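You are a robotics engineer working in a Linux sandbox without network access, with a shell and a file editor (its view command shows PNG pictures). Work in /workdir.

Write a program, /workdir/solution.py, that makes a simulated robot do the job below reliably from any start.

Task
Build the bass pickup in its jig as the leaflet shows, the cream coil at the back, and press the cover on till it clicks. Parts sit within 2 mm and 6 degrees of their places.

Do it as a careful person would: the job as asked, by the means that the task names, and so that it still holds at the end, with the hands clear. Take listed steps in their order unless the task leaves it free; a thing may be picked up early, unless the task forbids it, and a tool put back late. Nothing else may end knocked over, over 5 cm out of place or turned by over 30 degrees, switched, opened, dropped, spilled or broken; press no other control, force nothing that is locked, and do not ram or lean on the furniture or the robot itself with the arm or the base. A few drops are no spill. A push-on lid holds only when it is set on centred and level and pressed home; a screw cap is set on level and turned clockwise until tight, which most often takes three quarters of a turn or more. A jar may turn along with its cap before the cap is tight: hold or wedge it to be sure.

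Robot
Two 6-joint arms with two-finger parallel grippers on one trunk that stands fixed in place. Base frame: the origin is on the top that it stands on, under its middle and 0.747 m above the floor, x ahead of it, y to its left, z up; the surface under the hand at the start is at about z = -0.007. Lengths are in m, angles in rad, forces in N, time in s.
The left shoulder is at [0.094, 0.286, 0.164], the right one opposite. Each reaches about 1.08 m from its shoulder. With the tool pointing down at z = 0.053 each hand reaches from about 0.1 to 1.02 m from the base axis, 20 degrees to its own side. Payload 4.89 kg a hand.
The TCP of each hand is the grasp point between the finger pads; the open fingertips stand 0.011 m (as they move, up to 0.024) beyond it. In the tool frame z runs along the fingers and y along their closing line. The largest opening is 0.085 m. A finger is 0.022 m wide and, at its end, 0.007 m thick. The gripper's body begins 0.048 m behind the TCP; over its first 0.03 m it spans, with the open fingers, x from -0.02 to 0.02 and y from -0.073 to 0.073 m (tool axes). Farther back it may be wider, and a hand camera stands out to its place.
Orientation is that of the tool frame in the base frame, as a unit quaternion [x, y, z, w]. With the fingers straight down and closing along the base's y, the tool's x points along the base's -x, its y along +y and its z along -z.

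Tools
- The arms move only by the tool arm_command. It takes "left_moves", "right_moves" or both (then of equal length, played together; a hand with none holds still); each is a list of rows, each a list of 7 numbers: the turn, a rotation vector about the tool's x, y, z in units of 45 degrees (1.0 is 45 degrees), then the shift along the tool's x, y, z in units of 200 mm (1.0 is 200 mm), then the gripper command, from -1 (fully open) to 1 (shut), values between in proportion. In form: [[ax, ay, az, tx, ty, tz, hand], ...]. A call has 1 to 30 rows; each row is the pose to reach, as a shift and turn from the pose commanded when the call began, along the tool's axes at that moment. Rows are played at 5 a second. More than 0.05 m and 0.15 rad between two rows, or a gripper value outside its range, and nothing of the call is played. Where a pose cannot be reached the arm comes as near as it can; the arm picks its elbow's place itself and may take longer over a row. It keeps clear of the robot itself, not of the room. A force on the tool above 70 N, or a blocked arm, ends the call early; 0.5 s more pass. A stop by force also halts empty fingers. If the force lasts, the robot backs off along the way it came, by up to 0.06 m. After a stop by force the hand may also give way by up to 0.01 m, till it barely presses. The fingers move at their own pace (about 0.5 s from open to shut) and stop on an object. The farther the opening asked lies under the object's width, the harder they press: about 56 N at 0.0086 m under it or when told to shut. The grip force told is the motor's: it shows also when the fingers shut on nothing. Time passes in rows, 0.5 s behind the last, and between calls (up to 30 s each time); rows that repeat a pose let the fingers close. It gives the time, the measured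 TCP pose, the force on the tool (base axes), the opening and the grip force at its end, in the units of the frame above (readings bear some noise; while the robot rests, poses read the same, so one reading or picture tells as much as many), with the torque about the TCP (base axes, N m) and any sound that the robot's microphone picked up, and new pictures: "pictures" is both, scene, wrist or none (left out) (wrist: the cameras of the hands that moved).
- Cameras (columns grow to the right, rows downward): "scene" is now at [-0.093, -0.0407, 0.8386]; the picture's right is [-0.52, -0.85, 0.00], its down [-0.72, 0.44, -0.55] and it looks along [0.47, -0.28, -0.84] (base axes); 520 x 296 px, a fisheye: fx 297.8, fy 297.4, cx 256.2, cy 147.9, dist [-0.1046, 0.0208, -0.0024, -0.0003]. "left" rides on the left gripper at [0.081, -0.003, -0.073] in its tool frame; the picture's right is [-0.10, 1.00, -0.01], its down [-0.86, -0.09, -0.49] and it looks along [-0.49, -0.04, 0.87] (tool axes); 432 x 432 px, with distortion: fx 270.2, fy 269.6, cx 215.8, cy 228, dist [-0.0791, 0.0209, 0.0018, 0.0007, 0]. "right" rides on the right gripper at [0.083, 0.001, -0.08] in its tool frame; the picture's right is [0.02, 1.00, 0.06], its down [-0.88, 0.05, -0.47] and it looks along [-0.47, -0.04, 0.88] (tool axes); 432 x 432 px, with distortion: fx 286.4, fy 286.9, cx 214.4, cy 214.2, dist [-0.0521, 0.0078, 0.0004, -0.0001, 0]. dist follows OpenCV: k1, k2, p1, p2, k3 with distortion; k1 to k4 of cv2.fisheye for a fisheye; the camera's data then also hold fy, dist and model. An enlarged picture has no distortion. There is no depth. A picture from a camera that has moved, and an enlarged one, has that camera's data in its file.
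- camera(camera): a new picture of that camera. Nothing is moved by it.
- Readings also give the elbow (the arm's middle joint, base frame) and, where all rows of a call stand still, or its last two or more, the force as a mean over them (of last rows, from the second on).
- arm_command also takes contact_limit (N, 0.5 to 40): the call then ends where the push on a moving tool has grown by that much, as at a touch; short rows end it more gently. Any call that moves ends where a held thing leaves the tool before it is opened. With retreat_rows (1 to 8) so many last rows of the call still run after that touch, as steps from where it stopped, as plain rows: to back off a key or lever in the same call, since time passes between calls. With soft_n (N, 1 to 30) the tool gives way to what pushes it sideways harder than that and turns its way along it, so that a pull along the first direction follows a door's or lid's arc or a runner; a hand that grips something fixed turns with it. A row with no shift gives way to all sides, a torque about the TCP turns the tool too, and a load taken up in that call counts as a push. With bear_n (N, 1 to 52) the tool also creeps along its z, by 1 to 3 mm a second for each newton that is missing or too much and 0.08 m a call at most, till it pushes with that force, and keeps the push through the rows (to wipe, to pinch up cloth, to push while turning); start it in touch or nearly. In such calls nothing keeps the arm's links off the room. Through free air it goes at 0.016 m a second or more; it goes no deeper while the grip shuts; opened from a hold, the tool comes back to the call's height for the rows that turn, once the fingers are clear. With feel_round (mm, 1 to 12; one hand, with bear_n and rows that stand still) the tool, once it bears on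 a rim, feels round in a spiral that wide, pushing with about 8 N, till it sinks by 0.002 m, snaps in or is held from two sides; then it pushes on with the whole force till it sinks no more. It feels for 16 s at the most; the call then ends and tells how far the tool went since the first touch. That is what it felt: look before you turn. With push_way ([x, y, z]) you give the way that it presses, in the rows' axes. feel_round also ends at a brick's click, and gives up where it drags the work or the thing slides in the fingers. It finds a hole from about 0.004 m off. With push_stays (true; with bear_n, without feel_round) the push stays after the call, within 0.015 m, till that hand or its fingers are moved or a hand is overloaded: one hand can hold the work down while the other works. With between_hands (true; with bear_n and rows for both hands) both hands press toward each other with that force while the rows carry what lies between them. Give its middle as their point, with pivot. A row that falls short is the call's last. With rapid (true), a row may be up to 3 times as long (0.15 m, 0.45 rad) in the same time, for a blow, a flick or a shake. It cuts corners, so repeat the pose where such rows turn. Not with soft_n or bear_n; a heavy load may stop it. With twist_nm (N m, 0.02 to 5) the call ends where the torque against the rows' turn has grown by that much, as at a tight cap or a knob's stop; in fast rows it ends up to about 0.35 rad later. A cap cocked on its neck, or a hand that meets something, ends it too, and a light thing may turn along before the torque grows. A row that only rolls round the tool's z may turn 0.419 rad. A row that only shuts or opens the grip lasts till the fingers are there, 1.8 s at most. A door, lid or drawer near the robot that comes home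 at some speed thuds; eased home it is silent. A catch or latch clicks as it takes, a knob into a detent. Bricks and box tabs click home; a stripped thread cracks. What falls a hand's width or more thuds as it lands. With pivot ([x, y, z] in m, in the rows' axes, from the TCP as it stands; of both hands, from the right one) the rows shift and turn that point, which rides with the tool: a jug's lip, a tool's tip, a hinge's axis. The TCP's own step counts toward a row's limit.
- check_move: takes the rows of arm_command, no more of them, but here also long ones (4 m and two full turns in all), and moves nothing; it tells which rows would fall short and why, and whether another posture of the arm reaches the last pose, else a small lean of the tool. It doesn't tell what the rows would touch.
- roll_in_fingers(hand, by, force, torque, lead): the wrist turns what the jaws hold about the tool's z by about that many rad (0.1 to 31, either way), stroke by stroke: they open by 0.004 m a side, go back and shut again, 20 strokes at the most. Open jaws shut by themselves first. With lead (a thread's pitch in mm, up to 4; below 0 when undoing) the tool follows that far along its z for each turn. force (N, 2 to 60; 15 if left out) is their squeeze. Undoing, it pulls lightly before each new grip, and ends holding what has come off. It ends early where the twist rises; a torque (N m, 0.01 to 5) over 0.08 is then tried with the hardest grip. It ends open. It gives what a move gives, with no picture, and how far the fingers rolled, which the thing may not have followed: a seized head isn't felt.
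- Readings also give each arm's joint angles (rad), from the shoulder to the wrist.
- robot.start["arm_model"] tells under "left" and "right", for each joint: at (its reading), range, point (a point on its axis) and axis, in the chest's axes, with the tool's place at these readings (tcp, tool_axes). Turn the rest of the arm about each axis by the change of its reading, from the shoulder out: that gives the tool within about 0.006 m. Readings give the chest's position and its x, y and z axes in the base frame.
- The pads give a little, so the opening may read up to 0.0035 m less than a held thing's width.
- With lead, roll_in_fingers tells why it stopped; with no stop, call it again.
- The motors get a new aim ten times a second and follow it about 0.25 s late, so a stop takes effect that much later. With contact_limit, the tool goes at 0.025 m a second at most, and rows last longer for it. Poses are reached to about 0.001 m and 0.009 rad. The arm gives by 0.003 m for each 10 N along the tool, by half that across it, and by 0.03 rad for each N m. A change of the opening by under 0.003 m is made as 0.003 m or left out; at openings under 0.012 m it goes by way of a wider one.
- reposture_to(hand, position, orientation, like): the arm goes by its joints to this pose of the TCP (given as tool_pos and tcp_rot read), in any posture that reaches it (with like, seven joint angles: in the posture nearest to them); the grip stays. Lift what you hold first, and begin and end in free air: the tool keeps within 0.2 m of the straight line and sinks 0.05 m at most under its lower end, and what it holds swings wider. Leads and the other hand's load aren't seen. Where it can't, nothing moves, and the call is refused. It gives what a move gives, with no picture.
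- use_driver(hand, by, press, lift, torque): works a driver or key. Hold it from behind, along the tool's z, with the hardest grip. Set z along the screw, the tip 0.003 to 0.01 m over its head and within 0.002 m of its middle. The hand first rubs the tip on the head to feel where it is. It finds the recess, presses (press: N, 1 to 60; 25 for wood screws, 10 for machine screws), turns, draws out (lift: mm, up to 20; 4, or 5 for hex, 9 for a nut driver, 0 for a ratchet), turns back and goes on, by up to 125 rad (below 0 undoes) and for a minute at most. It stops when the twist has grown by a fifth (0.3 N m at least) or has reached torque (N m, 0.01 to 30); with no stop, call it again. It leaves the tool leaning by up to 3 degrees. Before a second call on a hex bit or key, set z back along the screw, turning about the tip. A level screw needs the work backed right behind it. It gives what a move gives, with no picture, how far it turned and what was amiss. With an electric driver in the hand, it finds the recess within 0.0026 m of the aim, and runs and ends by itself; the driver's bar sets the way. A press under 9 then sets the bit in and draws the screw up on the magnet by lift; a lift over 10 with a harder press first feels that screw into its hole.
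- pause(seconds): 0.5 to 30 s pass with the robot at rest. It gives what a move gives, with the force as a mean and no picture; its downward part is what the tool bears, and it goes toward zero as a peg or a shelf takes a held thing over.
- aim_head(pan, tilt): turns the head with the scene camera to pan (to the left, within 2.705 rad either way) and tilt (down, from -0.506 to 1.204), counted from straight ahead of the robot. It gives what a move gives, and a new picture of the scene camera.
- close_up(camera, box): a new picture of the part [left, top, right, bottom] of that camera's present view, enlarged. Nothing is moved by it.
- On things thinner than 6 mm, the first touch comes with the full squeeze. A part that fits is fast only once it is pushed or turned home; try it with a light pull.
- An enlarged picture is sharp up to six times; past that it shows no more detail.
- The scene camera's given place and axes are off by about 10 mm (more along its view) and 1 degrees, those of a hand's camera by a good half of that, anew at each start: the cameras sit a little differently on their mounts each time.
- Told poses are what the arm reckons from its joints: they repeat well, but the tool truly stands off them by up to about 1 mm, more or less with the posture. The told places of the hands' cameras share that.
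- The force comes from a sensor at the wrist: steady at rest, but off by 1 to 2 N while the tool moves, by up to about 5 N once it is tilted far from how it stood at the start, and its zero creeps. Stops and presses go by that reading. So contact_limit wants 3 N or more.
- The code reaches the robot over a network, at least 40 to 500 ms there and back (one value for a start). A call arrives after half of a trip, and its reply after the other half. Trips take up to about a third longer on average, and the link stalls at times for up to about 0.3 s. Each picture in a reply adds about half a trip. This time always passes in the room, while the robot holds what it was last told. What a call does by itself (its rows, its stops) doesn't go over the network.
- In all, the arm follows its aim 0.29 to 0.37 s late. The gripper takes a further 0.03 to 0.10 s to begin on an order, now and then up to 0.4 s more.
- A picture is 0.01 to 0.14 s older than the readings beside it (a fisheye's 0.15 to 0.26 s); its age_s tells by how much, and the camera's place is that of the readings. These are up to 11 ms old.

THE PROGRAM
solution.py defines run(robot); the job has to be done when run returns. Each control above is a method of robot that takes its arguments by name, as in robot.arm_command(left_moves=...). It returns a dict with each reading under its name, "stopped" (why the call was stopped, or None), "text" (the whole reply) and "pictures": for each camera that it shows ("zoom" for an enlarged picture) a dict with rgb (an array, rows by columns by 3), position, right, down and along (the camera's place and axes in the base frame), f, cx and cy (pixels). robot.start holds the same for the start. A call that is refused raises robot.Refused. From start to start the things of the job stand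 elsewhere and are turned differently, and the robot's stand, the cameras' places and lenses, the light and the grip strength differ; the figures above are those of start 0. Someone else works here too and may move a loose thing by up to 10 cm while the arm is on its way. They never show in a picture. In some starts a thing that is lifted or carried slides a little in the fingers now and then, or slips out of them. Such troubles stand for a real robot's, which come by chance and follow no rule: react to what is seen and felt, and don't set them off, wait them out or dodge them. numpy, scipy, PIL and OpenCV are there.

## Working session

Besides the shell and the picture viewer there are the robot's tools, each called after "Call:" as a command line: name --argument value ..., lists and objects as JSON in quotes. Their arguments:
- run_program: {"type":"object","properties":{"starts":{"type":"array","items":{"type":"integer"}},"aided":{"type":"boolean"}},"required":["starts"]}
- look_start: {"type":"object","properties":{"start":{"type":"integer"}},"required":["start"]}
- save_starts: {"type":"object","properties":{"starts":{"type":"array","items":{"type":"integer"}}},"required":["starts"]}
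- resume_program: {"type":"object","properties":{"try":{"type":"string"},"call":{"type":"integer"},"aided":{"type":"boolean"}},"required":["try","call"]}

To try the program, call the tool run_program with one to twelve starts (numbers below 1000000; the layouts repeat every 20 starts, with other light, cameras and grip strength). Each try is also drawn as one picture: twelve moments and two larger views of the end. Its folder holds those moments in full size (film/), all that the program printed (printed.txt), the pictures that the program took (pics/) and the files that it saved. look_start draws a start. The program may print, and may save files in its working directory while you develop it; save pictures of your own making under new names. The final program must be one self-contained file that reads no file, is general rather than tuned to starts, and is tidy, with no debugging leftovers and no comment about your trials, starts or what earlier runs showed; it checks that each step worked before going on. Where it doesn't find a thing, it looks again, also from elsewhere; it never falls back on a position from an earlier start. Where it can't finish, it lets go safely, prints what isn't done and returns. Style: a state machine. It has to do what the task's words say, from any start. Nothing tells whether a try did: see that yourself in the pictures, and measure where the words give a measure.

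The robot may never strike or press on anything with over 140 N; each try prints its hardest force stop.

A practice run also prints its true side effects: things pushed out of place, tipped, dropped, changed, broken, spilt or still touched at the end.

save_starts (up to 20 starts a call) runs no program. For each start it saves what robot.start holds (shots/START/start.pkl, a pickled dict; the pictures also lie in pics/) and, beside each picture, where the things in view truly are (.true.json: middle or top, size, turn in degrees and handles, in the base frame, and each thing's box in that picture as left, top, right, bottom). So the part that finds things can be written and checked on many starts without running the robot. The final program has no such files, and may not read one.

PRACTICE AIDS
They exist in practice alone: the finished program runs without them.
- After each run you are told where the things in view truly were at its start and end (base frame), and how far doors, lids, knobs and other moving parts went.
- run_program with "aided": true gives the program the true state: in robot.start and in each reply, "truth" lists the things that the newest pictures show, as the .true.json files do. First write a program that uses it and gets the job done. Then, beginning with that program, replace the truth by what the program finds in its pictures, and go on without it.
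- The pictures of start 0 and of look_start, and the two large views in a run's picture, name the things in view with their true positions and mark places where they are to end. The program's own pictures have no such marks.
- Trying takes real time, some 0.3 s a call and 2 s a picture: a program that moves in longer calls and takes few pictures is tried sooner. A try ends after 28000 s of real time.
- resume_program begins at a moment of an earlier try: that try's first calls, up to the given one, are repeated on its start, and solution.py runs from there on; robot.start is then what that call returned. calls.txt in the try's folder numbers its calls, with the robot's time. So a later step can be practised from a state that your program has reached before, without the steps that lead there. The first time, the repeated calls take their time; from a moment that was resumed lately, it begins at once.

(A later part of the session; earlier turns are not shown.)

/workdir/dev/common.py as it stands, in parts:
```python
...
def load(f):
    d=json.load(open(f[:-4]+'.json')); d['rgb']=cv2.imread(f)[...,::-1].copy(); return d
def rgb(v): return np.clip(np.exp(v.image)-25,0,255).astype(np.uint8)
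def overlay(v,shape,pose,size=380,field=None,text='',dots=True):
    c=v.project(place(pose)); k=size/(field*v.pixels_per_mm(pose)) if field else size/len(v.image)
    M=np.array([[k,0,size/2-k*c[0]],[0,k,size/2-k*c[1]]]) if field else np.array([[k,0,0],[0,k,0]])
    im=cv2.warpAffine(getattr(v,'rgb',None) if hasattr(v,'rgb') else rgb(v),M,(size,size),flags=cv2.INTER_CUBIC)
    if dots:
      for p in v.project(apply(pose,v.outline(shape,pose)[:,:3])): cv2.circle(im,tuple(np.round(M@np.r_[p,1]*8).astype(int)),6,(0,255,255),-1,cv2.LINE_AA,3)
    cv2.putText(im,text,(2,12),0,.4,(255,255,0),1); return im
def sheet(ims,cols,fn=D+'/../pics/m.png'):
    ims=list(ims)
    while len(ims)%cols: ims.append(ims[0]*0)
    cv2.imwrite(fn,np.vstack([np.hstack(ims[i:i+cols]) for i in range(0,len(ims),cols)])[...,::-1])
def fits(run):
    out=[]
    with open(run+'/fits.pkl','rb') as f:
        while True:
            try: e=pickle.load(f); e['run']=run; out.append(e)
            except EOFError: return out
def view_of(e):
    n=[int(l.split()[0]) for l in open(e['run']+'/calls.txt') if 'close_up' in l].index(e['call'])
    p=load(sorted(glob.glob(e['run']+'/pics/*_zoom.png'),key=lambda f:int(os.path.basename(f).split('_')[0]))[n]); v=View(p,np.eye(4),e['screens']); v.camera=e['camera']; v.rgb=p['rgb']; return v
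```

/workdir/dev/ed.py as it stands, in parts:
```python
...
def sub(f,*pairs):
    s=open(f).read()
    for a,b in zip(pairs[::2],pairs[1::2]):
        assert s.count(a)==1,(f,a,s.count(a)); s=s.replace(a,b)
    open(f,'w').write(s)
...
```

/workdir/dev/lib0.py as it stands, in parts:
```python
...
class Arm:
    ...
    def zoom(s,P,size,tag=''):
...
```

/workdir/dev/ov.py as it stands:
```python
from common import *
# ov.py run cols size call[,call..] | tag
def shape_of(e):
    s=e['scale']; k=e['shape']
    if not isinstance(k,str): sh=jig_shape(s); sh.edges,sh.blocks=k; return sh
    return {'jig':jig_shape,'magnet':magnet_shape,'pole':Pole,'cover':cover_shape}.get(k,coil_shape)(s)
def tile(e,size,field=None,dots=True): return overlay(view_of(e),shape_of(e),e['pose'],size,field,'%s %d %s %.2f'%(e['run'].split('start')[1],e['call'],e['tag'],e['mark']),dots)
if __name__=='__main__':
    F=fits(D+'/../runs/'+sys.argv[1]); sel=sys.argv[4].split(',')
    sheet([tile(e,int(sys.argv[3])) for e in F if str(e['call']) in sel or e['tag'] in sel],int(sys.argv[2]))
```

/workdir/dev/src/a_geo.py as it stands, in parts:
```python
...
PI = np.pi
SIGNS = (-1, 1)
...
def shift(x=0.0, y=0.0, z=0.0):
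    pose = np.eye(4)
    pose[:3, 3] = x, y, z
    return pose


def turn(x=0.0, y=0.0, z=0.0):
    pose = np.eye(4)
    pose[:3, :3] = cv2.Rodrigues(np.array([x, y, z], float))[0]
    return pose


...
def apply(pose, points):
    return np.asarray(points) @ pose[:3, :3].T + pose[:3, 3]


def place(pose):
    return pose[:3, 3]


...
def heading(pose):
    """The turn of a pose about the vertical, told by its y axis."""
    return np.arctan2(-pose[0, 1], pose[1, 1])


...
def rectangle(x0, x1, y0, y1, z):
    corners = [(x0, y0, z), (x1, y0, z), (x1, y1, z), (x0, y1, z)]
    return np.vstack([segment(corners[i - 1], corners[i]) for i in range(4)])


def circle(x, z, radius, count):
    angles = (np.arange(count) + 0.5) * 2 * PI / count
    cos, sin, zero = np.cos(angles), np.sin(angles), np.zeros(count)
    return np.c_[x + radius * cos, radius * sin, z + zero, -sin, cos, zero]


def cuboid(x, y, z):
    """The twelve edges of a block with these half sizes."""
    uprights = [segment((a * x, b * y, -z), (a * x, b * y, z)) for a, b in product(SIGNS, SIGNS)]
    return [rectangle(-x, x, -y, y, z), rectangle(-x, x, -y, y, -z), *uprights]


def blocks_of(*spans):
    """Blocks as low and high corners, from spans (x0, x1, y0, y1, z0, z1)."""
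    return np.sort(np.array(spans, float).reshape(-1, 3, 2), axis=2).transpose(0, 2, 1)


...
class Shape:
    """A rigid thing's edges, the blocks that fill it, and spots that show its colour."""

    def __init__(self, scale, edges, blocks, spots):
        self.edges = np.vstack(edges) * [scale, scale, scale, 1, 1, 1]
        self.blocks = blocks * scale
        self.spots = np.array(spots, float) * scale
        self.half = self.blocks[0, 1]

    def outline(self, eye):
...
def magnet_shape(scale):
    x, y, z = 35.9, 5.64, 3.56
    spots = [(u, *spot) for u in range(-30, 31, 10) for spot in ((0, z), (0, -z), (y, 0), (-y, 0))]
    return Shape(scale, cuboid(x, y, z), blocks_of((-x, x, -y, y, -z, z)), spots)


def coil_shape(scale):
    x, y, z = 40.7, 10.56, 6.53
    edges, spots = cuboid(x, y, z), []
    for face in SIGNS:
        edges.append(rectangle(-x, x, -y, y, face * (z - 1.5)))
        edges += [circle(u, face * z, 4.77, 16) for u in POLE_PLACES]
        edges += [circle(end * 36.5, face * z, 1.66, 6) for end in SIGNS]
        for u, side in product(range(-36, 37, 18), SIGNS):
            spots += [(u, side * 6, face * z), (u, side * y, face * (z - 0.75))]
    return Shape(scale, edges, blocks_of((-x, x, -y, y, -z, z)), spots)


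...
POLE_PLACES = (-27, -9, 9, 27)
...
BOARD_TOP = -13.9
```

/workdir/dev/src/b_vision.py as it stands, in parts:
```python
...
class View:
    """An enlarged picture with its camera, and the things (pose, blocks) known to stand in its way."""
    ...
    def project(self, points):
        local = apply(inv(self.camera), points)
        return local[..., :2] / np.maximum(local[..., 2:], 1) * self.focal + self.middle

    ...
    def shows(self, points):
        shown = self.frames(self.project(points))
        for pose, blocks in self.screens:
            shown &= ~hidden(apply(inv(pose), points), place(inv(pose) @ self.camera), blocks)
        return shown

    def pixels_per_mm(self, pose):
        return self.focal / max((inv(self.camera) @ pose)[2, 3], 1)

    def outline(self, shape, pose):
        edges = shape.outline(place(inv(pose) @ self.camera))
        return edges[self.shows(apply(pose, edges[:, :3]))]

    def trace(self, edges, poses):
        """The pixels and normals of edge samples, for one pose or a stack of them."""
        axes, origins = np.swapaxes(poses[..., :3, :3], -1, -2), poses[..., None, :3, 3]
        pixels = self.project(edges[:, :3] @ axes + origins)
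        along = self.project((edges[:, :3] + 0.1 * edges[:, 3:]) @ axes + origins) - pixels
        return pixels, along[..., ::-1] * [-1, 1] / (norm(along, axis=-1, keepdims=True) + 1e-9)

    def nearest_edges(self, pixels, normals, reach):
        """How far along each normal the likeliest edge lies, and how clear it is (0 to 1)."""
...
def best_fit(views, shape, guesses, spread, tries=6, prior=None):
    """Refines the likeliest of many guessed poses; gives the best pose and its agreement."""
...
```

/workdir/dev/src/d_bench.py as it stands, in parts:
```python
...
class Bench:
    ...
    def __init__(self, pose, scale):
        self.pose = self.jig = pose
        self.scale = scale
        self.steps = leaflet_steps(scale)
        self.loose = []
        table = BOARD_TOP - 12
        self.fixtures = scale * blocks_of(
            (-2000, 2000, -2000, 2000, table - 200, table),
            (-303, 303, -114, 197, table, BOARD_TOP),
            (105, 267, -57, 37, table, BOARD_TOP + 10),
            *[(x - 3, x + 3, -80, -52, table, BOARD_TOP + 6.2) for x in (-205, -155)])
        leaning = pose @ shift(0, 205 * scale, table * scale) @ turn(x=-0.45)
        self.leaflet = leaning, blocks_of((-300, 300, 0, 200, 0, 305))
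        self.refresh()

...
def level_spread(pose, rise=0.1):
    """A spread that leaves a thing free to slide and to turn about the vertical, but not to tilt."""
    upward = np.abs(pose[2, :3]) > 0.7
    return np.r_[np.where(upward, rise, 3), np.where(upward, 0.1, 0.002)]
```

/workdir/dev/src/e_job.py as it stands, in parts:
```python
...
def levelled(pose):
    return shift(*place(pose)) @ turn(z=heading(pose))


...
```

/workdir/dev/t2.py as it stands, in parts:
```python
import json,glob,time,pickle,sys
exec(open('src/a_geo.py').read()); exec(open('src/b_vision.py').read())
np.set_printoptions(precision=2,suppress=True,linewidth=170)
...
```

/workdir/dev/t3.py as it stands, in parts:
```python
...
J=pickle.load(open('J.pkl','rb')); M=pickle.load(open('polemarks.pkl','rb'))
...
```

Call:
run_program --starts '[1,3,4,5]'

```text
start 1: the program ran to its end; ended at 188 s after 162 calls; force stops 0; side effects: none; picture: runs/012_start1/film.png
truly, at the start (base frame, m): bar magnet middle [0.159, 0.186, 0.016], turned 93.0 degrees; cream coil middle [0.21, 0.139, 0.012], turned -117.0 degrees; black coil middle [0.274, 0.204, 0.012], turned -84.0 degrees; pole piece middle [0.392, -0.104, 0.018], turned -121.0 degrees; pole piece middle [0.357, -0.043, 0.018], turned -78.0 degrees; pole piece middle [0.357, -0.072, 0.018], turned -167.0 degrees; pole piece middle [0.324, -0.033, 0.018], turned -81.0 degrees; pickup cover middle [0.328, 0.056, 0.018], turned -165.0 degrees; pickup leaflet middle [0.549, 0.075, 0.127], turned -83.0 degrees; blue band t-shirt middle [0.628, 0.448, 0.036], its own corners (two of the hem, then the upper outer ends) [[0.608, 0.558, -0.004], [0.652, 0.433, -0.005], [0.496, 0.528, -0.004], [0.683, 0.525,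 -0.005]], the middle of its top edge [0.609, 0.32, -0.003], 13% lying open; pickup kit board middle [0.278, 0.022, 0.008], turned -84.0 degrees; pickup base plate middle [0.235, 0.017, 0.025], turned -84.0 degrees
truly, at the end (base frame, m): bar magnet middle [0.159, 0.186, 0.016], turned 93.0 degrees; cream coil middle [0.21, 0.139, 0.012], turned -117.0 degrees; black coil middle [0.274, 0.204, 0.012], turned -84.0 degrees; pole piece middle [0.357, -0.043, 0.018], turned -78.0 degrees; pole piece middle [0.249, -0.065, 0.018], turned -54.0 degrees; pole piece middle [0.357, -0.072, 0.018], turned -167.0 degrees; pole piece middle [0.171, -0.133, 0.018], turned 157.0 degrees; pole piece middle [0.324, -0.033, 0.018], turned -81.0 degrees; pole piece middle [0.121, -0.159, -0.001], turned -149.0 degrees; pole piece middle [0.109, -0.077, 0.006], turned -4.0 degrees; pickup cover middle [0.328, 0.056, 0.018], turned -165.0 degrees; pickup base plate middle [0.235, 0.017, 0.025], turned -84.0 degrees; pickup kit board middle [0.278, 0.022, 0.008], turned -84.0 degrees; pickup leaflet middle [0.549, 0.075, 0.127], turned -83.0 degrees

start 3: the program ran to its end; ended at 217 s after 167 calls; force stops 0; side effects: none; picture: runs/012_start3/film.png
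truly, at the start (base frame, m): bar magnet middle [0.226, 0.191, 0.017], turned -103.0 degrees; cream coil middle [0.231, 0.129, 0.013], turned -145.0 degrees; black coil middle [0.336, 0.174, 0.013], turned -97.0 degrees; pole piece middle [0.435, -0.036, 0.019], turned 127.0 degrees; pole piece middle [0.459, 0.073, 0.019], turned -23.0 degrees; pickup cover middle [0.361, 0.013, 0.018], turned -159.0 degrees; pickup leaflet middle [0.584, -0.018, 0.128], turned -96.0 degrees; blue band t-shirt middle [0.734, 0.339, 0.037], its own corners (two of the hem, then the upper outer ends) [[0.738, 0.451, -0.003], [0.754, 0.32, -0.003], [0.622, 0.446, -0.003], [0.805, 0.403, -0.004]], the middle of its top edge [0.688, 0.218, -0.002], 13% lying open
truly, at the end (base frame, m): bar magnet middle [0.226, 0.191, 0.017], turned -103.0 degrees; cream coil middle [0.231, 0.129, 0.013], turned -145.0 degrees; black coil middle [0.336, 0.174, 0.013], turned -97.0 degrees; pole piece middle [0.347, -0.153, 0.019], turned -179.0 degrees; pole piece middle [0.435, -0.036, 0.019], turned 127.0 degrees; pole piece middle [0.24, -0.07, 0.019], turned 144.0 degrees; pole piece middle [0.101, -0.099, 0.007], turned 98.0 degrees; pole piece middle [0.459, 0.073, 0.019], turned -23.0 degrees; pickup cover middle [0.361, 0.013, 0.018], turned -159.0 degrees; pickup base plate middle [0.258, 0.003, 0.026], turned -97.0 degrees; pickup kit board middle [0.3, -0.002, 0.009], turned -97.0 degrees; pickup leaflet middle [0.584, -0.018, 0.128], turned -96.0 degrees

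start 4: the program ran to its end; ended at 174 s after 154 calls; force stops 0; side effects: none; picture: runs/012_start4/film.png
truly, at the start (base frame, m): bar magnet middle [0.136, 0.219, 0.013], turned -84.0 degrees; cream coil middle [0.198, 0.225, 0.01], turned -84.0 degrees; black coil middle [0.259, 0.231, 0.01], turned -84.0 degrees; pickup cover middle [0.331, 0.038, 0.015], turned 174.0 degrees; blue band t-shirt middle [0.612, 0.476, 0.033], its own corners (two of the hem, then the upper outer ends) [[0.592, 0.587, -0.007], [0.636, 0.462, -0.007], [0.48, 0.556, -0.007], [0.667, 0.554, -0.007]], the middle of its top edge [0.594, 0.348, -0.005], 13% lying open; pickup leaflet middle [0.539, 0.077, 0.124], turned -84.0 degrees; folded band t-shirt middle [0.882, 0.553, 0.021], turned -173.0 degrees; folded band t-shirt middle [0.875, 0.546, 0.001], turned -176.0 degrees; pickup kit board middle [0.263, 0.05, 0.005], turned -84.0 degrees
truly, at the end (base frame, m): bar magnet middle [0.136, 0.219, 0.013], turned -84.0 degrees; cream coil middle [0.198, 0.225, 0.01], turned -84.0 degrees; black coil middle [0.259, 0.231, 0.01], turned -84.0 degrees; pole piece middle [0.291, -0.044, 0.015], turned 100.0 degrees; pole piece middle [0.333, -0.098, 0.015], turned 8.0 degrees; pole piece middle [0.294, -0.073, 0.015], turned -160.0 degrees; pickup cover middle [0.331, 0.038, 0.015], turned 174.0 degrees; pickup base plate middle [0.22, 0.045, 0.022], turned -84.0 degrees; pickup kit board middle [0.263, 0.05, 0.005], turned -84.0 degrees; pickup leaflet middle [0.539, 0.077, 0.124], turned -84.0 degrees

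start 5: the program ran to its end; ended at 205 s after 169 calls; force stops 0; side effects: none; picture: runs/012_start5/film.png
truly, at the start (base frame, m): bar magnet middle [0.218, 0.118, 0.014], turned -84.0 degrees; cream coil middle [0.288, 0.056, 0.011], turned 90.0 degrees; black coil middle [0.393, 0.067, 0.011], turned -57.0 degrees; pole piece middle [0.427, -0.284, 0.016], turned -81.0 degrees; pole piece middle [0.457, -0.202, 0.016], turned -71.0 degrees; pole piece middle [0.376, -0.372, 0.005], turned -117.0 degrees; pole piece middle [0.446, -0.154, 0.016], turned -13.0 degrees; pole piece middle [0.391, -0.159, 0.016], turned -153.0 degrees; pickup cover middle [0.456, -0.018, 0.016], turned -73.0 degrees; pickup leaflet middle [0.626, -0.01, 0.125], turned -83.0 degrees; pickup kit board middle [0.346, -0.048, 0.006], turned -84.0 degrees; pickup base plate middle [0.304, -0.053, 0.023], turned -84.0 degrees
truly, at the end (base frame, m): bar magnet middle [0.218, 0.118, 0.014], turned -84.0 degrees; cream coil middle [0.288, 0.056, 0.011], turned 90.0 degrees; black coil middle [0.393, 0.067, 0.011], turned -57.0 degrees; pole piece middle [0.18, -0.163, 0.005], turned 158.0 degrees; pole piece middle [0.427, -0.284, 0.016], turned -81.0 degrees; pole piece middle [0.457, -0.202, 0.016], turned -71.0 degrees; pole piece middle [0.197, -0.207, 0.005], turned -151.0 degrees; pole piece middle [0.446, -0.154, 0.016], turned -13.0 degrees; pole piece middle [0.391, -0.159, 0.016], turned -153.0 degrees; pickup cover middle [0.456, -0.018, 0.016], turned -73.0 degrees; pickup base plate middle [0.304, -0.053, 0.023], turned -84.0 degrees; pickup kit board middle [0.346, -0.048, 0.006], turned -84.0 degrees; pickup leaflet middle [0.626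, -0.01, 0.125], turned -83.0 degrees
```

```bash
cd /workdir/dev; cat > ba.py <<'E'
from ov import *
def mk(e,g):
    v=view_of(e); x=v.rgb.astype(np.float32)
    v.log=v.image
    if g: v.image=cv2.GaussianBlur((x/255)**g,(0,0),0.8)
    return v
def boxshape(name,s,d):
    x,y,z=d[:3]; edges=cuboid(x,y,z)
    if 'coil' in name:
        for face in SIGNS:
            edges.append(rectangle(-x, x, -y, y, face * (z - 1.5)))
            edges += [circle(u, face * 6.53, 4.77, 16) for u in POLE_PLACES]
            edges += [circle(end * 36.5, face * 6.53, 1.66, 6) for end in SIGNS]
    if name=='cover': edges+=[rectangle(-32.6, 32.6, side * 5.6, side * 17.0, z) for side in SIGNS]
    return Shape(s,edges,blocks_of((-x,x,-y,y,-z,z)),[(0,0,0)])
NOM={'magnet':(35.9,5.64,3.56),'cream coil':(40.7,10.56,6.53),'black coil':(40.7,10.56,6.53),'cover':(44.33,25.1,11.8)}
def ba(views,name,s,pose):
    p=np.r_[place(pose),heading(pose),NOM[name]]
    P=lambda p: shift(*p[:3])@turn(z=p[3])
    for reach in (1.5,1,.7,.5,.5):
        sh=boxshape(name,s,p[4:]); obs=[]
        for v in views:
            e=v.outline(sh,P(p))
            if len(e)<10: continue
            px,n=v.trace(e,P(p)); off,c=v.nearest_edges(px,n,max(2,reach*v.pixels_per_mm(P(p))))
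            on=np.isclose(np.abs(e[:,:3]),p[4:]*s)*np.sign(e[:,:3])
            obs.append((v,e[:,:3],on,px+off[:,None]*n,n,np.sqrt(c)))
        p0=p.copy()
        f=lambda q: np.concatenate([((v.project(apply(P(q),e+on*(q[4:]-p0[4:])*s))-t)*n).sum(1)*w for v,e,on,t,n,w in obs])
        r=least_squares(f,p,loss='cauchy',f_scale=.7); p=r.x
    return p,np.median(np.abs(r.fun))
if __name__=='__main__':
  for name in NOM:
    for st in (1,3,4,5):
        F=fits('../runs/012_start%d'%st); jig=[e for e in F if e['tag']=='rack'][0]['pose']
        E=[e for e in F if e['tag']=='multi' and e['shape']==name]
        if not E: continue
        s=E[0]['scale']
        for g in (0,1,2.2):
            V=[mk(e,g) for e in E]; sh=shape_of(E[0])
            pose,m=best_fit(V,sh,[E[0]['pose']@shift(x,y) for x,y in product(range(-3,4),repeat=2)],level_spread(E[0]['pose'],3))
            p,res=ba(V,name,s,pose)
            print(name,st,len(V),'g',g,'pos',p[:3],'h/s %.2f'%((p[2]-jig[2,3])/s-BOARD_TOP),'dims',p[4:],'res %.3f'%res,'m %.2f'%m)
E
time python ba.py
```

```text
magnet 1 3 g 0 pos [158.96 185.96  16.02] h/s 10.22 dims [35.74  5.55  3.39] res 0.329 m 0.76
magnet 1 3 g 1 pos [158.97 185.97  16.02] h/s 10.22 dims [35.75  5.54  3.42] res 0.337 m 0.76
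magnet 1 3 g 2.2 pos [158.97 185.98  16.06] h/s 10.25 dims [35.76  5.54  3.47] res 0.387 m 0.75
magnet 3 4 g 0 pos [226.13 191.05  17.14] h/s 10.33 dims [35.65  5.41  3.42] res 0.351 m 0.57
magnet 3 4 g 1 pos [226.16 191.06  17.1 ] h/s 10.29 dims [35.66  5.4   3.47] res 0.372 m 0.55
magnet 3 4 g 2.2 pos [226.21 191.06  17.02] h/s 10.21 dims [35.67  5.36  3.58] res 0.402 m 0.54
magnet 4 1 g 0 pos [ -36020.19  431954.77 -216967.5 ] h/s -215184.03 dims [-418858.22   25661.35  -24250.47] res 0.114 m 0.69
magnet 4 1 g 1 pos [ 121472.26 -266035.26  -26777.15] h/s -26559.76 dims [ 34910.85 287595.95 -21114.08] res 0.000 m 0.69
magnet 4 1 g 2.2 pos [    -6620.85  -2074608.49 -11564019.75] h/s -11468800.96 dims [6372898.19  943261.07      -0.26] res 0.296 m 0.66
magnet 5 6 g 0 pos [217.8  117.62  14.07] h/s 10.20 dims [35.57  5.41  3.49] res 0.397 m 0.56
magnet 5 6 g 1 pos [217.82 117.62  14.06] h/s 10.19 dims [35.57  5.39  3.54] res 0.377 m 0.55
magnet 5 6 g 2.2 pos [217.84 117.6   14.03] h/s 10.16 dims [35.58  5.36  3.61] res 0.342 m 0.54
cream coil 1 4 g 0 pos [209.67 138.54  12.47] h/s 6.70 dims [40.63 10.58  6.48] res 0.365 m 0.78
cream coil 1 4 g 1 pos [209.67 138.53  12.46] h/s 6.70 dims [40.61 10.56  6.5 ] res 0.354 m 0.79
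cream coil 1 4 g 2.2 pos [209.66 138.53  12.48] h/s 6.71 dims [40.59 10.52  6.51] res 0.356 m 0.76
cream coil 3 4 g 0 pos [231.29 129.53  13.4 ] h/s 6.58 dims [40.79 10.67  6.42] res 0.395 m 0.72
cream coil 3 4 g 1 pos [231.3  129.54  13.39] h/s 6.57 dims [40.74 10.61  6.44] res 0.255 m 0.78
cream coil 3 4 g 2.2 pos [231.3  129.55  13.37] h/s 6.55 dims [40.68 10.54  6.46] res 0.249 m 0.78
cream coil 4 3 g 0 pos [197.38 224.49  10.05] h/s 6.86 dims [40.5  10.63  6.39] res 0.422 m 0.66
cream coil 4 3 g 1 pos [197.39 224.52   9.99] h/s 6.80 dims [40.46 10.58  6.42] res 0.411 m 0.68
cream coil 4 3 g 2.2 pos [197.4  224.49   9.99] h/s 6.80 dims [40.4  10.51  6.46] res 0.364 m 0.65
cream coil 5 6 g 0 pos [287.32  55.57  10.68] h/s 6.82 dims [40.68 10.67  6.47] res 0.453 m 0.67
cream coil 5 6 g 1 pos [287.35  55.62  10.62] h/s 6.76 dims [40.63 10.62  6.5 ] res 0.375 m 0.71
cream coil 5 6 g 2.2 pos [287.37  55.66  10.57] h/s 6.71 dims [40.56 10.56  6.53] res 0.374 m 0.71
black coil 1 4 g 0 pos [273.91 203.79  12.37] h/s 6.61 dims [40.54 10.5   6.46] res 0.395 m 0.69
black coil 1 4 g 1 pos [273.91 203.79  12.38] h/s 6.61 dims [40.53 10.51  6.49] res 0.396 m 0.69
black coil 1 4 g 2.2 pos [273.91 203.77  12.38] h/s 6.61 dims [40.52 10.53  6.54] res 0.429 m 0.67
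black coil 3 4 g 0 pos [335.77 173.87  13.42] h/s 6.61 dims [40.59 10.5   6.39] res 0.362 m 0.72
black coil 3 4 g 1 pos [335.77 173.89  13.41] h/s 6.60 dims [40.61 10.51  6.43] res 0.364 m 0.72
black coil 3 4 g 2.2 pos [335.76 173.8   13.26] h/s 6.44 dims [40.54 10.48  6.68] res 0.432 m 0.70
black coil 4 3 g 0 pos [259.04 230.69   9.61] h/s 6.42 dims [40.62 10.44  6.46] res 0.478 m 0.66
black coil 4 3 g 1 pos [259.06 230.72   9.54] h/s 6.36 dims [40.63 10.45  6.52] res 0.468 m 0.66
black coil 4 3 g 2.2 pos [259.03 230.22   9.76] h/s 6.57 dims [40.26 10.44  6.66] res 0.414 m 0.65
black coil 5 4 g 0 pos [392.6   67.25  10.54] h/s 6.68 dims [40.5  10.41  6.42] res 0.347 m 0.72
black coil 5 4 g 1 pos [392.61  67.25  10.5 ] h/s 6.64 dims [40.51 10.41  6.49] res 0.344 m 0.73
black coil 5 4 g 2.2 pos [392.59  67.19  10.42] h/s 6.56 dims [40.5  10.41  6.68] res 0.358 m 0.72
cover 1 4 g 0 pos [327.83  55.56  17.29] h/s 11.47 dims [44.36 25.16 11.86] res 0.480 m 0.74
cover 1 4 g 1 pos [327.83  55.57  17.28] h/s 11.47 dims [44.35 25.17 11.89] res 0.496 m 0.74
cover 1 4 g 2.2 pos [327.79  55.56  17.28] h/s 11.47 dims [44.32 25.16 12.  ] res 0.519 m 0.69
cover 3 5 g 0 pos [360.7   13.39  18.46] h/s 11.65 dims [44.37 25.24 11.73] res 0.340 m 0.79
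cover 3 5 g 1 pos [360.73  13.42  18.4 ] h/s 11.59 dims [44.4  25.24 11.78] res 0.374 m 0.77
cover 3 5 g 2.2 pos [360.8   13.46  18.27] h/s 11.47 dims [44.43 25.22 11.89] res 0.506 m 0.68
cover 4 7 g 0 pos [330.8   37.79  14.42] h/s 11.19 dims [44.45 25.18 11.87] res 0.500 m 0.66
cover 4 7 g 1 pos [330.81  37.83  14.4 ] h/s 11.17 dims [44.45 25.19 11.89] res 0.473 m 0.65
cover 4 7 g 2.2 pos [330.83  37.9   14.4 ] h/s 11.17 dims [44.42 25.24 11.88] res 0.614 m 0.60
cover 5 3 g 0 pos [455.24 -18.17  16.  ] h/s 12.12 dims [44.23 25.09 11.82] res 0.332 m 0.82
cover 5 3 g 1 pos [455.24 -18.11  16.03] h/s 12.15 dims [44.24 25.1  11.82] res 0.359 m 0.82
cover 5 3 g 2.2 pos [455.23 -18.03  16.04] h/s 12.16 dims [44.22 25.1  11.9 ] res 0.441 m 0.78
real	0m14.018s
user	0m15.902s
sys	0m0.120s
```

```bash
cd /workdir/dev; cat > v1.py <<'E'
from ba import *
ims=[]
for st,name,k,u in ((3,'magnet',1,36),(5,'magnet',1,36),(5,'magnet',3,36),(3,'black coil',1,40),(3,'cream coil',1,40),(3,'cover',1,44)):
    e=[e for e in fits('../runs/012_start%d'%st) if e['tag']=='multi' and e['shape']==name][k]
    v=view_of(e); p=min((e['pose']@shift(a*(u-6)) for a in SIGNS),key=lambda p:norm(place(p)-place(v.camera)))
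    v.rgb=(255*(v.rgb/255)**.7).astype(np.uint8)
    ims.append(overlay(v,None,p,520,30 if name!='cover' else 65,name,False))
sheet(ims,3)
E
python v1.py
```

```text
(no output)
```

View /workdir/pics/m.png

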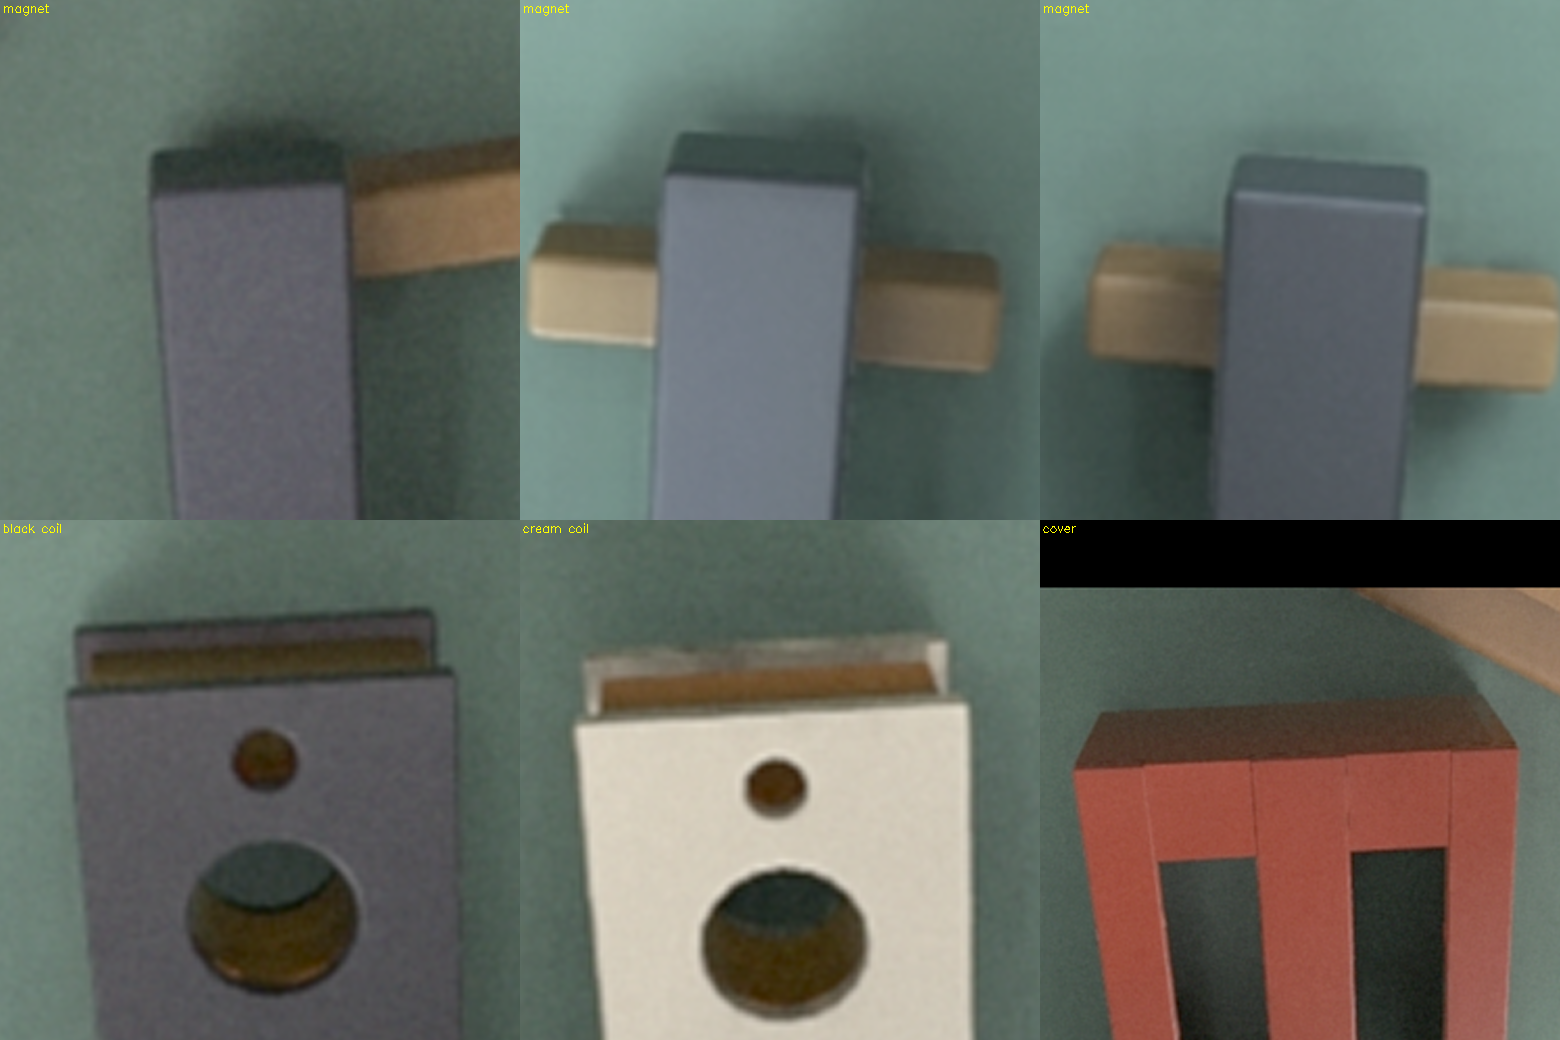

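```bash
cd /workdir/dev; cat > v1.py <<'E'
from ba import *
ims=[]
for st in (3,5):
  for e in [e for e in fits('../runs/012_start%d'%st) if e['tag']=='rack'][-3:]:
    s=e['scale']; sh=boxshape('rack',s,(81,47,5))
    ims.append(overlay(view_of(e),sh,e['pose']@shift(186*s,-10*s,(BOARD_TOP+5)*s),520,None,'',True))
sheet(ims,3)
E
python v1.py
```

```text
(no output)
```

View /workdir/pics/m.png

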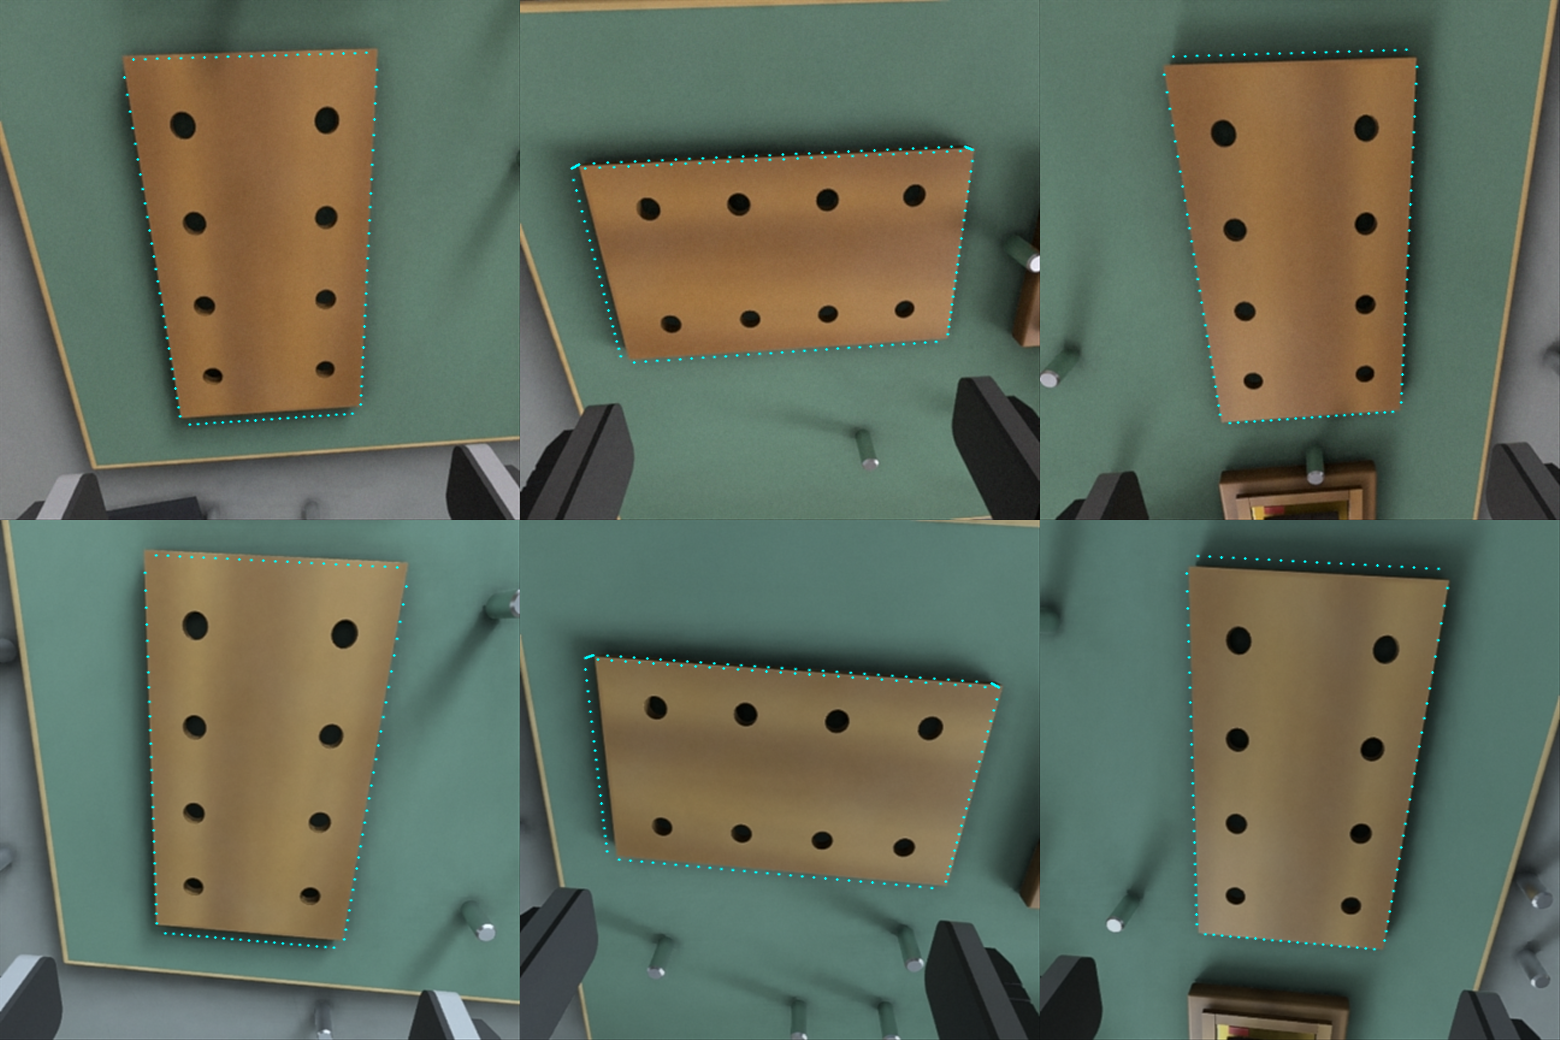

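```bash
cd /workdir/dev; cat > ba2.py <<'E'
from ba import *
def rackshape(s,d):
    x,y,z,px,py=d; edges=cuboid(x,y,z)
    for a,b in product((-1.5,-.5,.5,1.5),(-.5,.5)): edges.append(circle(a*px,z,4.9,16)+[0,b*py,0,0,0,0])
    return Shape(s,edges,blocks_of((-x,x,-y,y,-z,z)),[(0,0,0)])
ims=[]
for st in (1,3,4,5):
    E=[e for e in fits('../runs/012_start%d'%st) if e['tag']=='rack']; s=E[0]['scale']; J=E[0]['pose']; V=[view_of(e) for e in E]
    p=np.array([187.5,-10,-3.9,0,79.5,46.5,39,54.]); 
    P=lambda p: J@shift(*p[:3]*s)@turn(z=p[3])@shift(z=-5*s)
    S=lambda p: rackshape(s,[p[4],p[5],5,p[6],p[7]])
    for reach in (4,3,3,2,2,1.5,1,1):
        sh=S(p); obs=[]; n0=len(sh.edges)
        for v in V:
            k=(sh.edges[:,2]>4.9*s)&v.shows(apply(P(p),sh.edges[:,:3])); e=sh.edges[k]
            px,n=v.trace(e,P(p)); off,c=v.nearest_edges(px,n,max(2,reach*v.pixels_per_mm(P(p))))
            obs.append((v,k,px+off[:,None]*n,n,np.sqrt(c)))
        G=np.array([(S(p+1e-4*np.eye(8)[i]).edges[:,:3]-sh.edges[:,:3])/1e-4 for i in range(8)]); p0=p.copy()
        f=lambda q: np.concatenate([((v.project(apply(P(q),(sh.edges[:,:3]+np.tensordot(q-p0,G,1))[k]))-t)*n).sum(1)*w for v,k,t,n,w in obs])
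        r=least_squares(f,p,loss='cauchy',f_scale=reach); p=r.x
    print(st,len(V),s,p,np.median(np.abs(r.fun)))
    ims.append(overlay(V[0],S(p),P(p),600))
sheet(ims,2)
E
python ba2.py; python - <<'E'
import pickle
d=pickle.load(open('/workdir/dev/polemarks.pkl','rb')); print(type(d), {k:len(v) for k,v in d.items()})
E
cat t3.py
```

```text
1 3 1.0109833253667335 [184.36 -10.13  -6.77   0.    80.52  47.39  37.89  56.81] 0.12383127270253619
3 3 0.9973891684505278 [184.12  -9.92  -7.09  -0.    80.69  47.54  37.92  56.85] 0.31457904283470006
4 3 1.0083026921989493 [184.09 -12.3   -6.98   0.    80.65  47.47  37.91  56.84] 0.2909559919398522
5 3 1.0022038379846478 [183.55 -10.41  -6.49   0.    80.41  47.32  37.79  56.62] 0.3314805388365814
<class 'dict'> {0: 8, 1: 8, 2: 8, 3: 8, 4: 8, 5: 8, 6: 8, 7: 8, 8: 8, 9: 8, 20: 8, 21: 8}
from common import *
J=pickle.load(open('J.pkl','rb')); M=pickle.load(open('polemarks.pkl','rb'))
R=[]
for s in J:
    vs=[View(load(f),np.eye(4)) for f in sorted(glob.glob(f'../runs/007_start{s}/pics/*zoom.png'))]
    b=Bench(levelled(J[s]@turn(z=PI)),1.0); k=b.steps[3].kind; sh=k.shape; acc=[]
    for t in b.sightings(vs,k,(290,0,b.board_top),(290,430),80):
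        if not t.upright or b.is_taken(t.pose,acc) or place(inv(b.pose)@t.pose)[1]>210: continue
        acc.append(t); p=t.pose
        v=min(vs,key=lambda v:np.abs(v.project(place(p))-260).max())
        top=place(p)+[0,0,12]; c=place(v.camera); hit=(c+(top-c)*(10-c[2])/(top[2]-c[2]))[:2]
        true=np.min(norm(np.array(M[s])[:,:2]*1000-hit,axis=1))<7
        ring=lambda r: sample(v.image,v.project(apply(p,circle(0,12,r,16)[:,:3]))[None])[0].mean(1)
        d=ring(2.2)-np.minimum(ring(4.2),ring(5.5))
        R.append((true,t.mark,np.sort(d)[2],overlay(v,sh,p,78,45,'%d %d'%(t.mark*100,np.sort(d)[2]*100),False)))
f=lambda r:r[1]+min(r[2],.25)
T=sorted([r for r in R if r[0]],key=f); F=sorted([r for r in R if not r[0]],key=lambda r:-f(r))
print(len(T),np.array([f(r) for r in T[:20]]),np.array([f(r) for r in F[:20]]))
sheet([r[3] for r in F[:54]],18)
```

```bash
cd /workdir/dev; cat > v2.py <<'E'
from common import *
J=pickle.load(open('J.pkl','rb')); M=pickle.load(open('polemarks.pkl','rb'))
for s in J:
    v=View(load(sorted(glob.glob(f'../runs/007_start{s}/pics/*zoom.png'))[0]),np.eye(4)); c=place(v.camera)
    P=levelled(J[s]@turn(z=PI)); z=P[2,3]+10
    pts=np.c_[np.array(M[s])[:,:2]*1000,np.full(8,10)]; pts=c+(pts-c)*(z-c[2])/(10-c[2])
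    print(s,[tuple(int(x) for x in q[:2]) for q in apply(inv(P),pts)])
E
python v2.py
```

```text
0 [(-103, -14), (-88, -98), (125, 45), (142, -74), (256, -95), (312, -59), (117, -161), (142, -159)]
1 [(131, 138), (71, 111), (98, 108), (57, 79), (81, 4), (141, -78), (79, -137), (156, -136)]
2 [(144, 170), (129, 108), (-149, -39), (-125, -96), (309, -36), (274, -80), (226, -111), (164, -145)]
3 [(-94, 188), (17, 176), (61, 100), (143, 102), (75, -10), (345, 1), (345, -56), (120, -150)]
4 [(-100, 53), (-88, 17), (152, 94), (95, 57), (124, 57), (321, 1), (-133, -105), (229, -135)]
5 [(115, 126), (165, 132), (244, 93), (113, 70), (316, 25), (92, -142), (138, -131), (234, -148)]
6 [(8, 191), (133, 137), (153, 101), (141, 46), (-156, -44), (-87, -106), (127, -103), (294, -70)]
7 [(-92, 46), (98, 61), (225, -69), (294, -88), (2, -129), (105, -128), (185, -154), (230, -141)]
8 [(54, 70), (125, 61), (313, 54), (-114, -105), (-69, -137), (120, -132), (198, -97), (247, -84)]
9 [(323, -1), (333, -42), (320, -73), (262, -83), (-136, -165), (54, -159), (94, -138), (210, -142)]
20 [(-103, -14), (-86, -98), (126, 46), (140, -72), (254, -96), (312, -57), (116, -163), (139, -161)]
21 [(133, 140), (70, 110), (98, 107), (57, 81), (82, 5), (141, -79), (80, -138), (148, -127)]
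```

```bash
cd /workdir/dev; cat ed.py; python - <<'E'
from ed import *
sub('a_geo.py','''    def __init__(self, scale, edges, blocks, spots):
''','''    def __init__(self, scale, edges, blocks, spots, bevel=0.0):
''','self.half = self.blocks[0, 1]\n','self.half = self.blocks[0, 1] + bevel    # rounded edges make it look smaller than it is\n',
'x, y, z = 35.9, 5.64, 3.56','x, y, z = 35.67, 5.46, 3.42',
'''    return Shape(scale, cuboid(x, y, z), blocks_of((-x, x, -y, y, -z, z)), spots)


def coil''','''    return Shape(scale, cuboid(x, y, z), blocks_of((-x, x, -y, y, -z, z)), spots, bevel=0.2)


def coil''','x, y, z = 40.7, 10.56, 6.53','x, y, z = 40.62, 10.55, 6.5')
sub('d_bench.py','''        table = BOARD_TOP - 12
''','''        table = BOARD_TOP - 11.7
''','''            (105, 267, -57, 37, table, BOARD_TOP + 10),
            *[(x - 3, x + 3, -80, -52, table, BOARD_TOP + 6.2) for x in (-205, -155)])
''','''            (103.6, 264.6, -57.6, 37.2, table, BOARD_TOP + 7),
            *[(x - 3, x + 3, -80, -52, table, BOARD_TOP + 6.6) for x in (-205, -155)])
        self.rack_holes = scale * np.array(list(product(127.2 + 37.9 * np.arange(4), (-38.6, 18.2))))
''')
E
cat > v1.py <<'E'
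from ba import *
ims=[]
for st in (1,3,4,5):
  F=fits('../runs/012_start%d'%st); J=[e for e in F if e['tag']=='rack'][0]['pose']
  for e in [e for e in F if e['tag']=='multi' and e['shape']=='magnet'][:1]:
    s=e['scale']; v=view_of(e); sh=boxshape('r',s,(2.8,14,3.2)); 
    for x in (-205,-155):
        g=J@shift(x*s,-66*s,(BOARD_TOP+3.3)*s); v.screens=v.screens[:1]+[(e['pose'],shape_of(e).blocks+[[-1],[1]])]
        p,m=best_fit([v],sh,[g@shift(a,b) for a,b in product(range(-6,7),repeat=2)],level_spread(g))
        print(st,place(inv(J)@p)/s,m)
        ims.append(overlay(v,sh,p,380,60,'',True))
sheet(ims,4)
E
python v1.py
```

```text
import os
os.chdir(os.path.dirname(os.path.abspath(__file__))+'/src')
def sub(f,*pairs):
    s=open(f).read()
    for a,b in zip(pairs[::2],pairs[1::2]):
        assert s.count(a)==1,(f,a,s.count(a)); s=s.replace(a,b)
    open(f,'w').write(s)
def between(f,a,b,new):
    s=open(f).read(); i=s.index(a); j=s.index(b,i) if b else len(s); open(f,'w').write(s[:i]+new+s[j:])
1 [-204.46  -65.43  -10.6 ] 0.6555659154581572
1 [-155.42  -65.48  -10.6 ] 0.7880599408443035
3 [-204.12  -65.95  -10.6 ] 0.6650015401439688
3 [-154.95  -65.76  -10.6 ] 0.7590228818738904
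4 [-199.67  -72.86  -10.6 ] 0.4983190163291144
4 [-155.92  -63.88  -10.6 ] 0.5817308116060673
5 [-203.72  -65.47  -10.6 ] 0.6142875556650715
5 [-154.66  -65.34  -10.6 ] 0.6570703283467638
```

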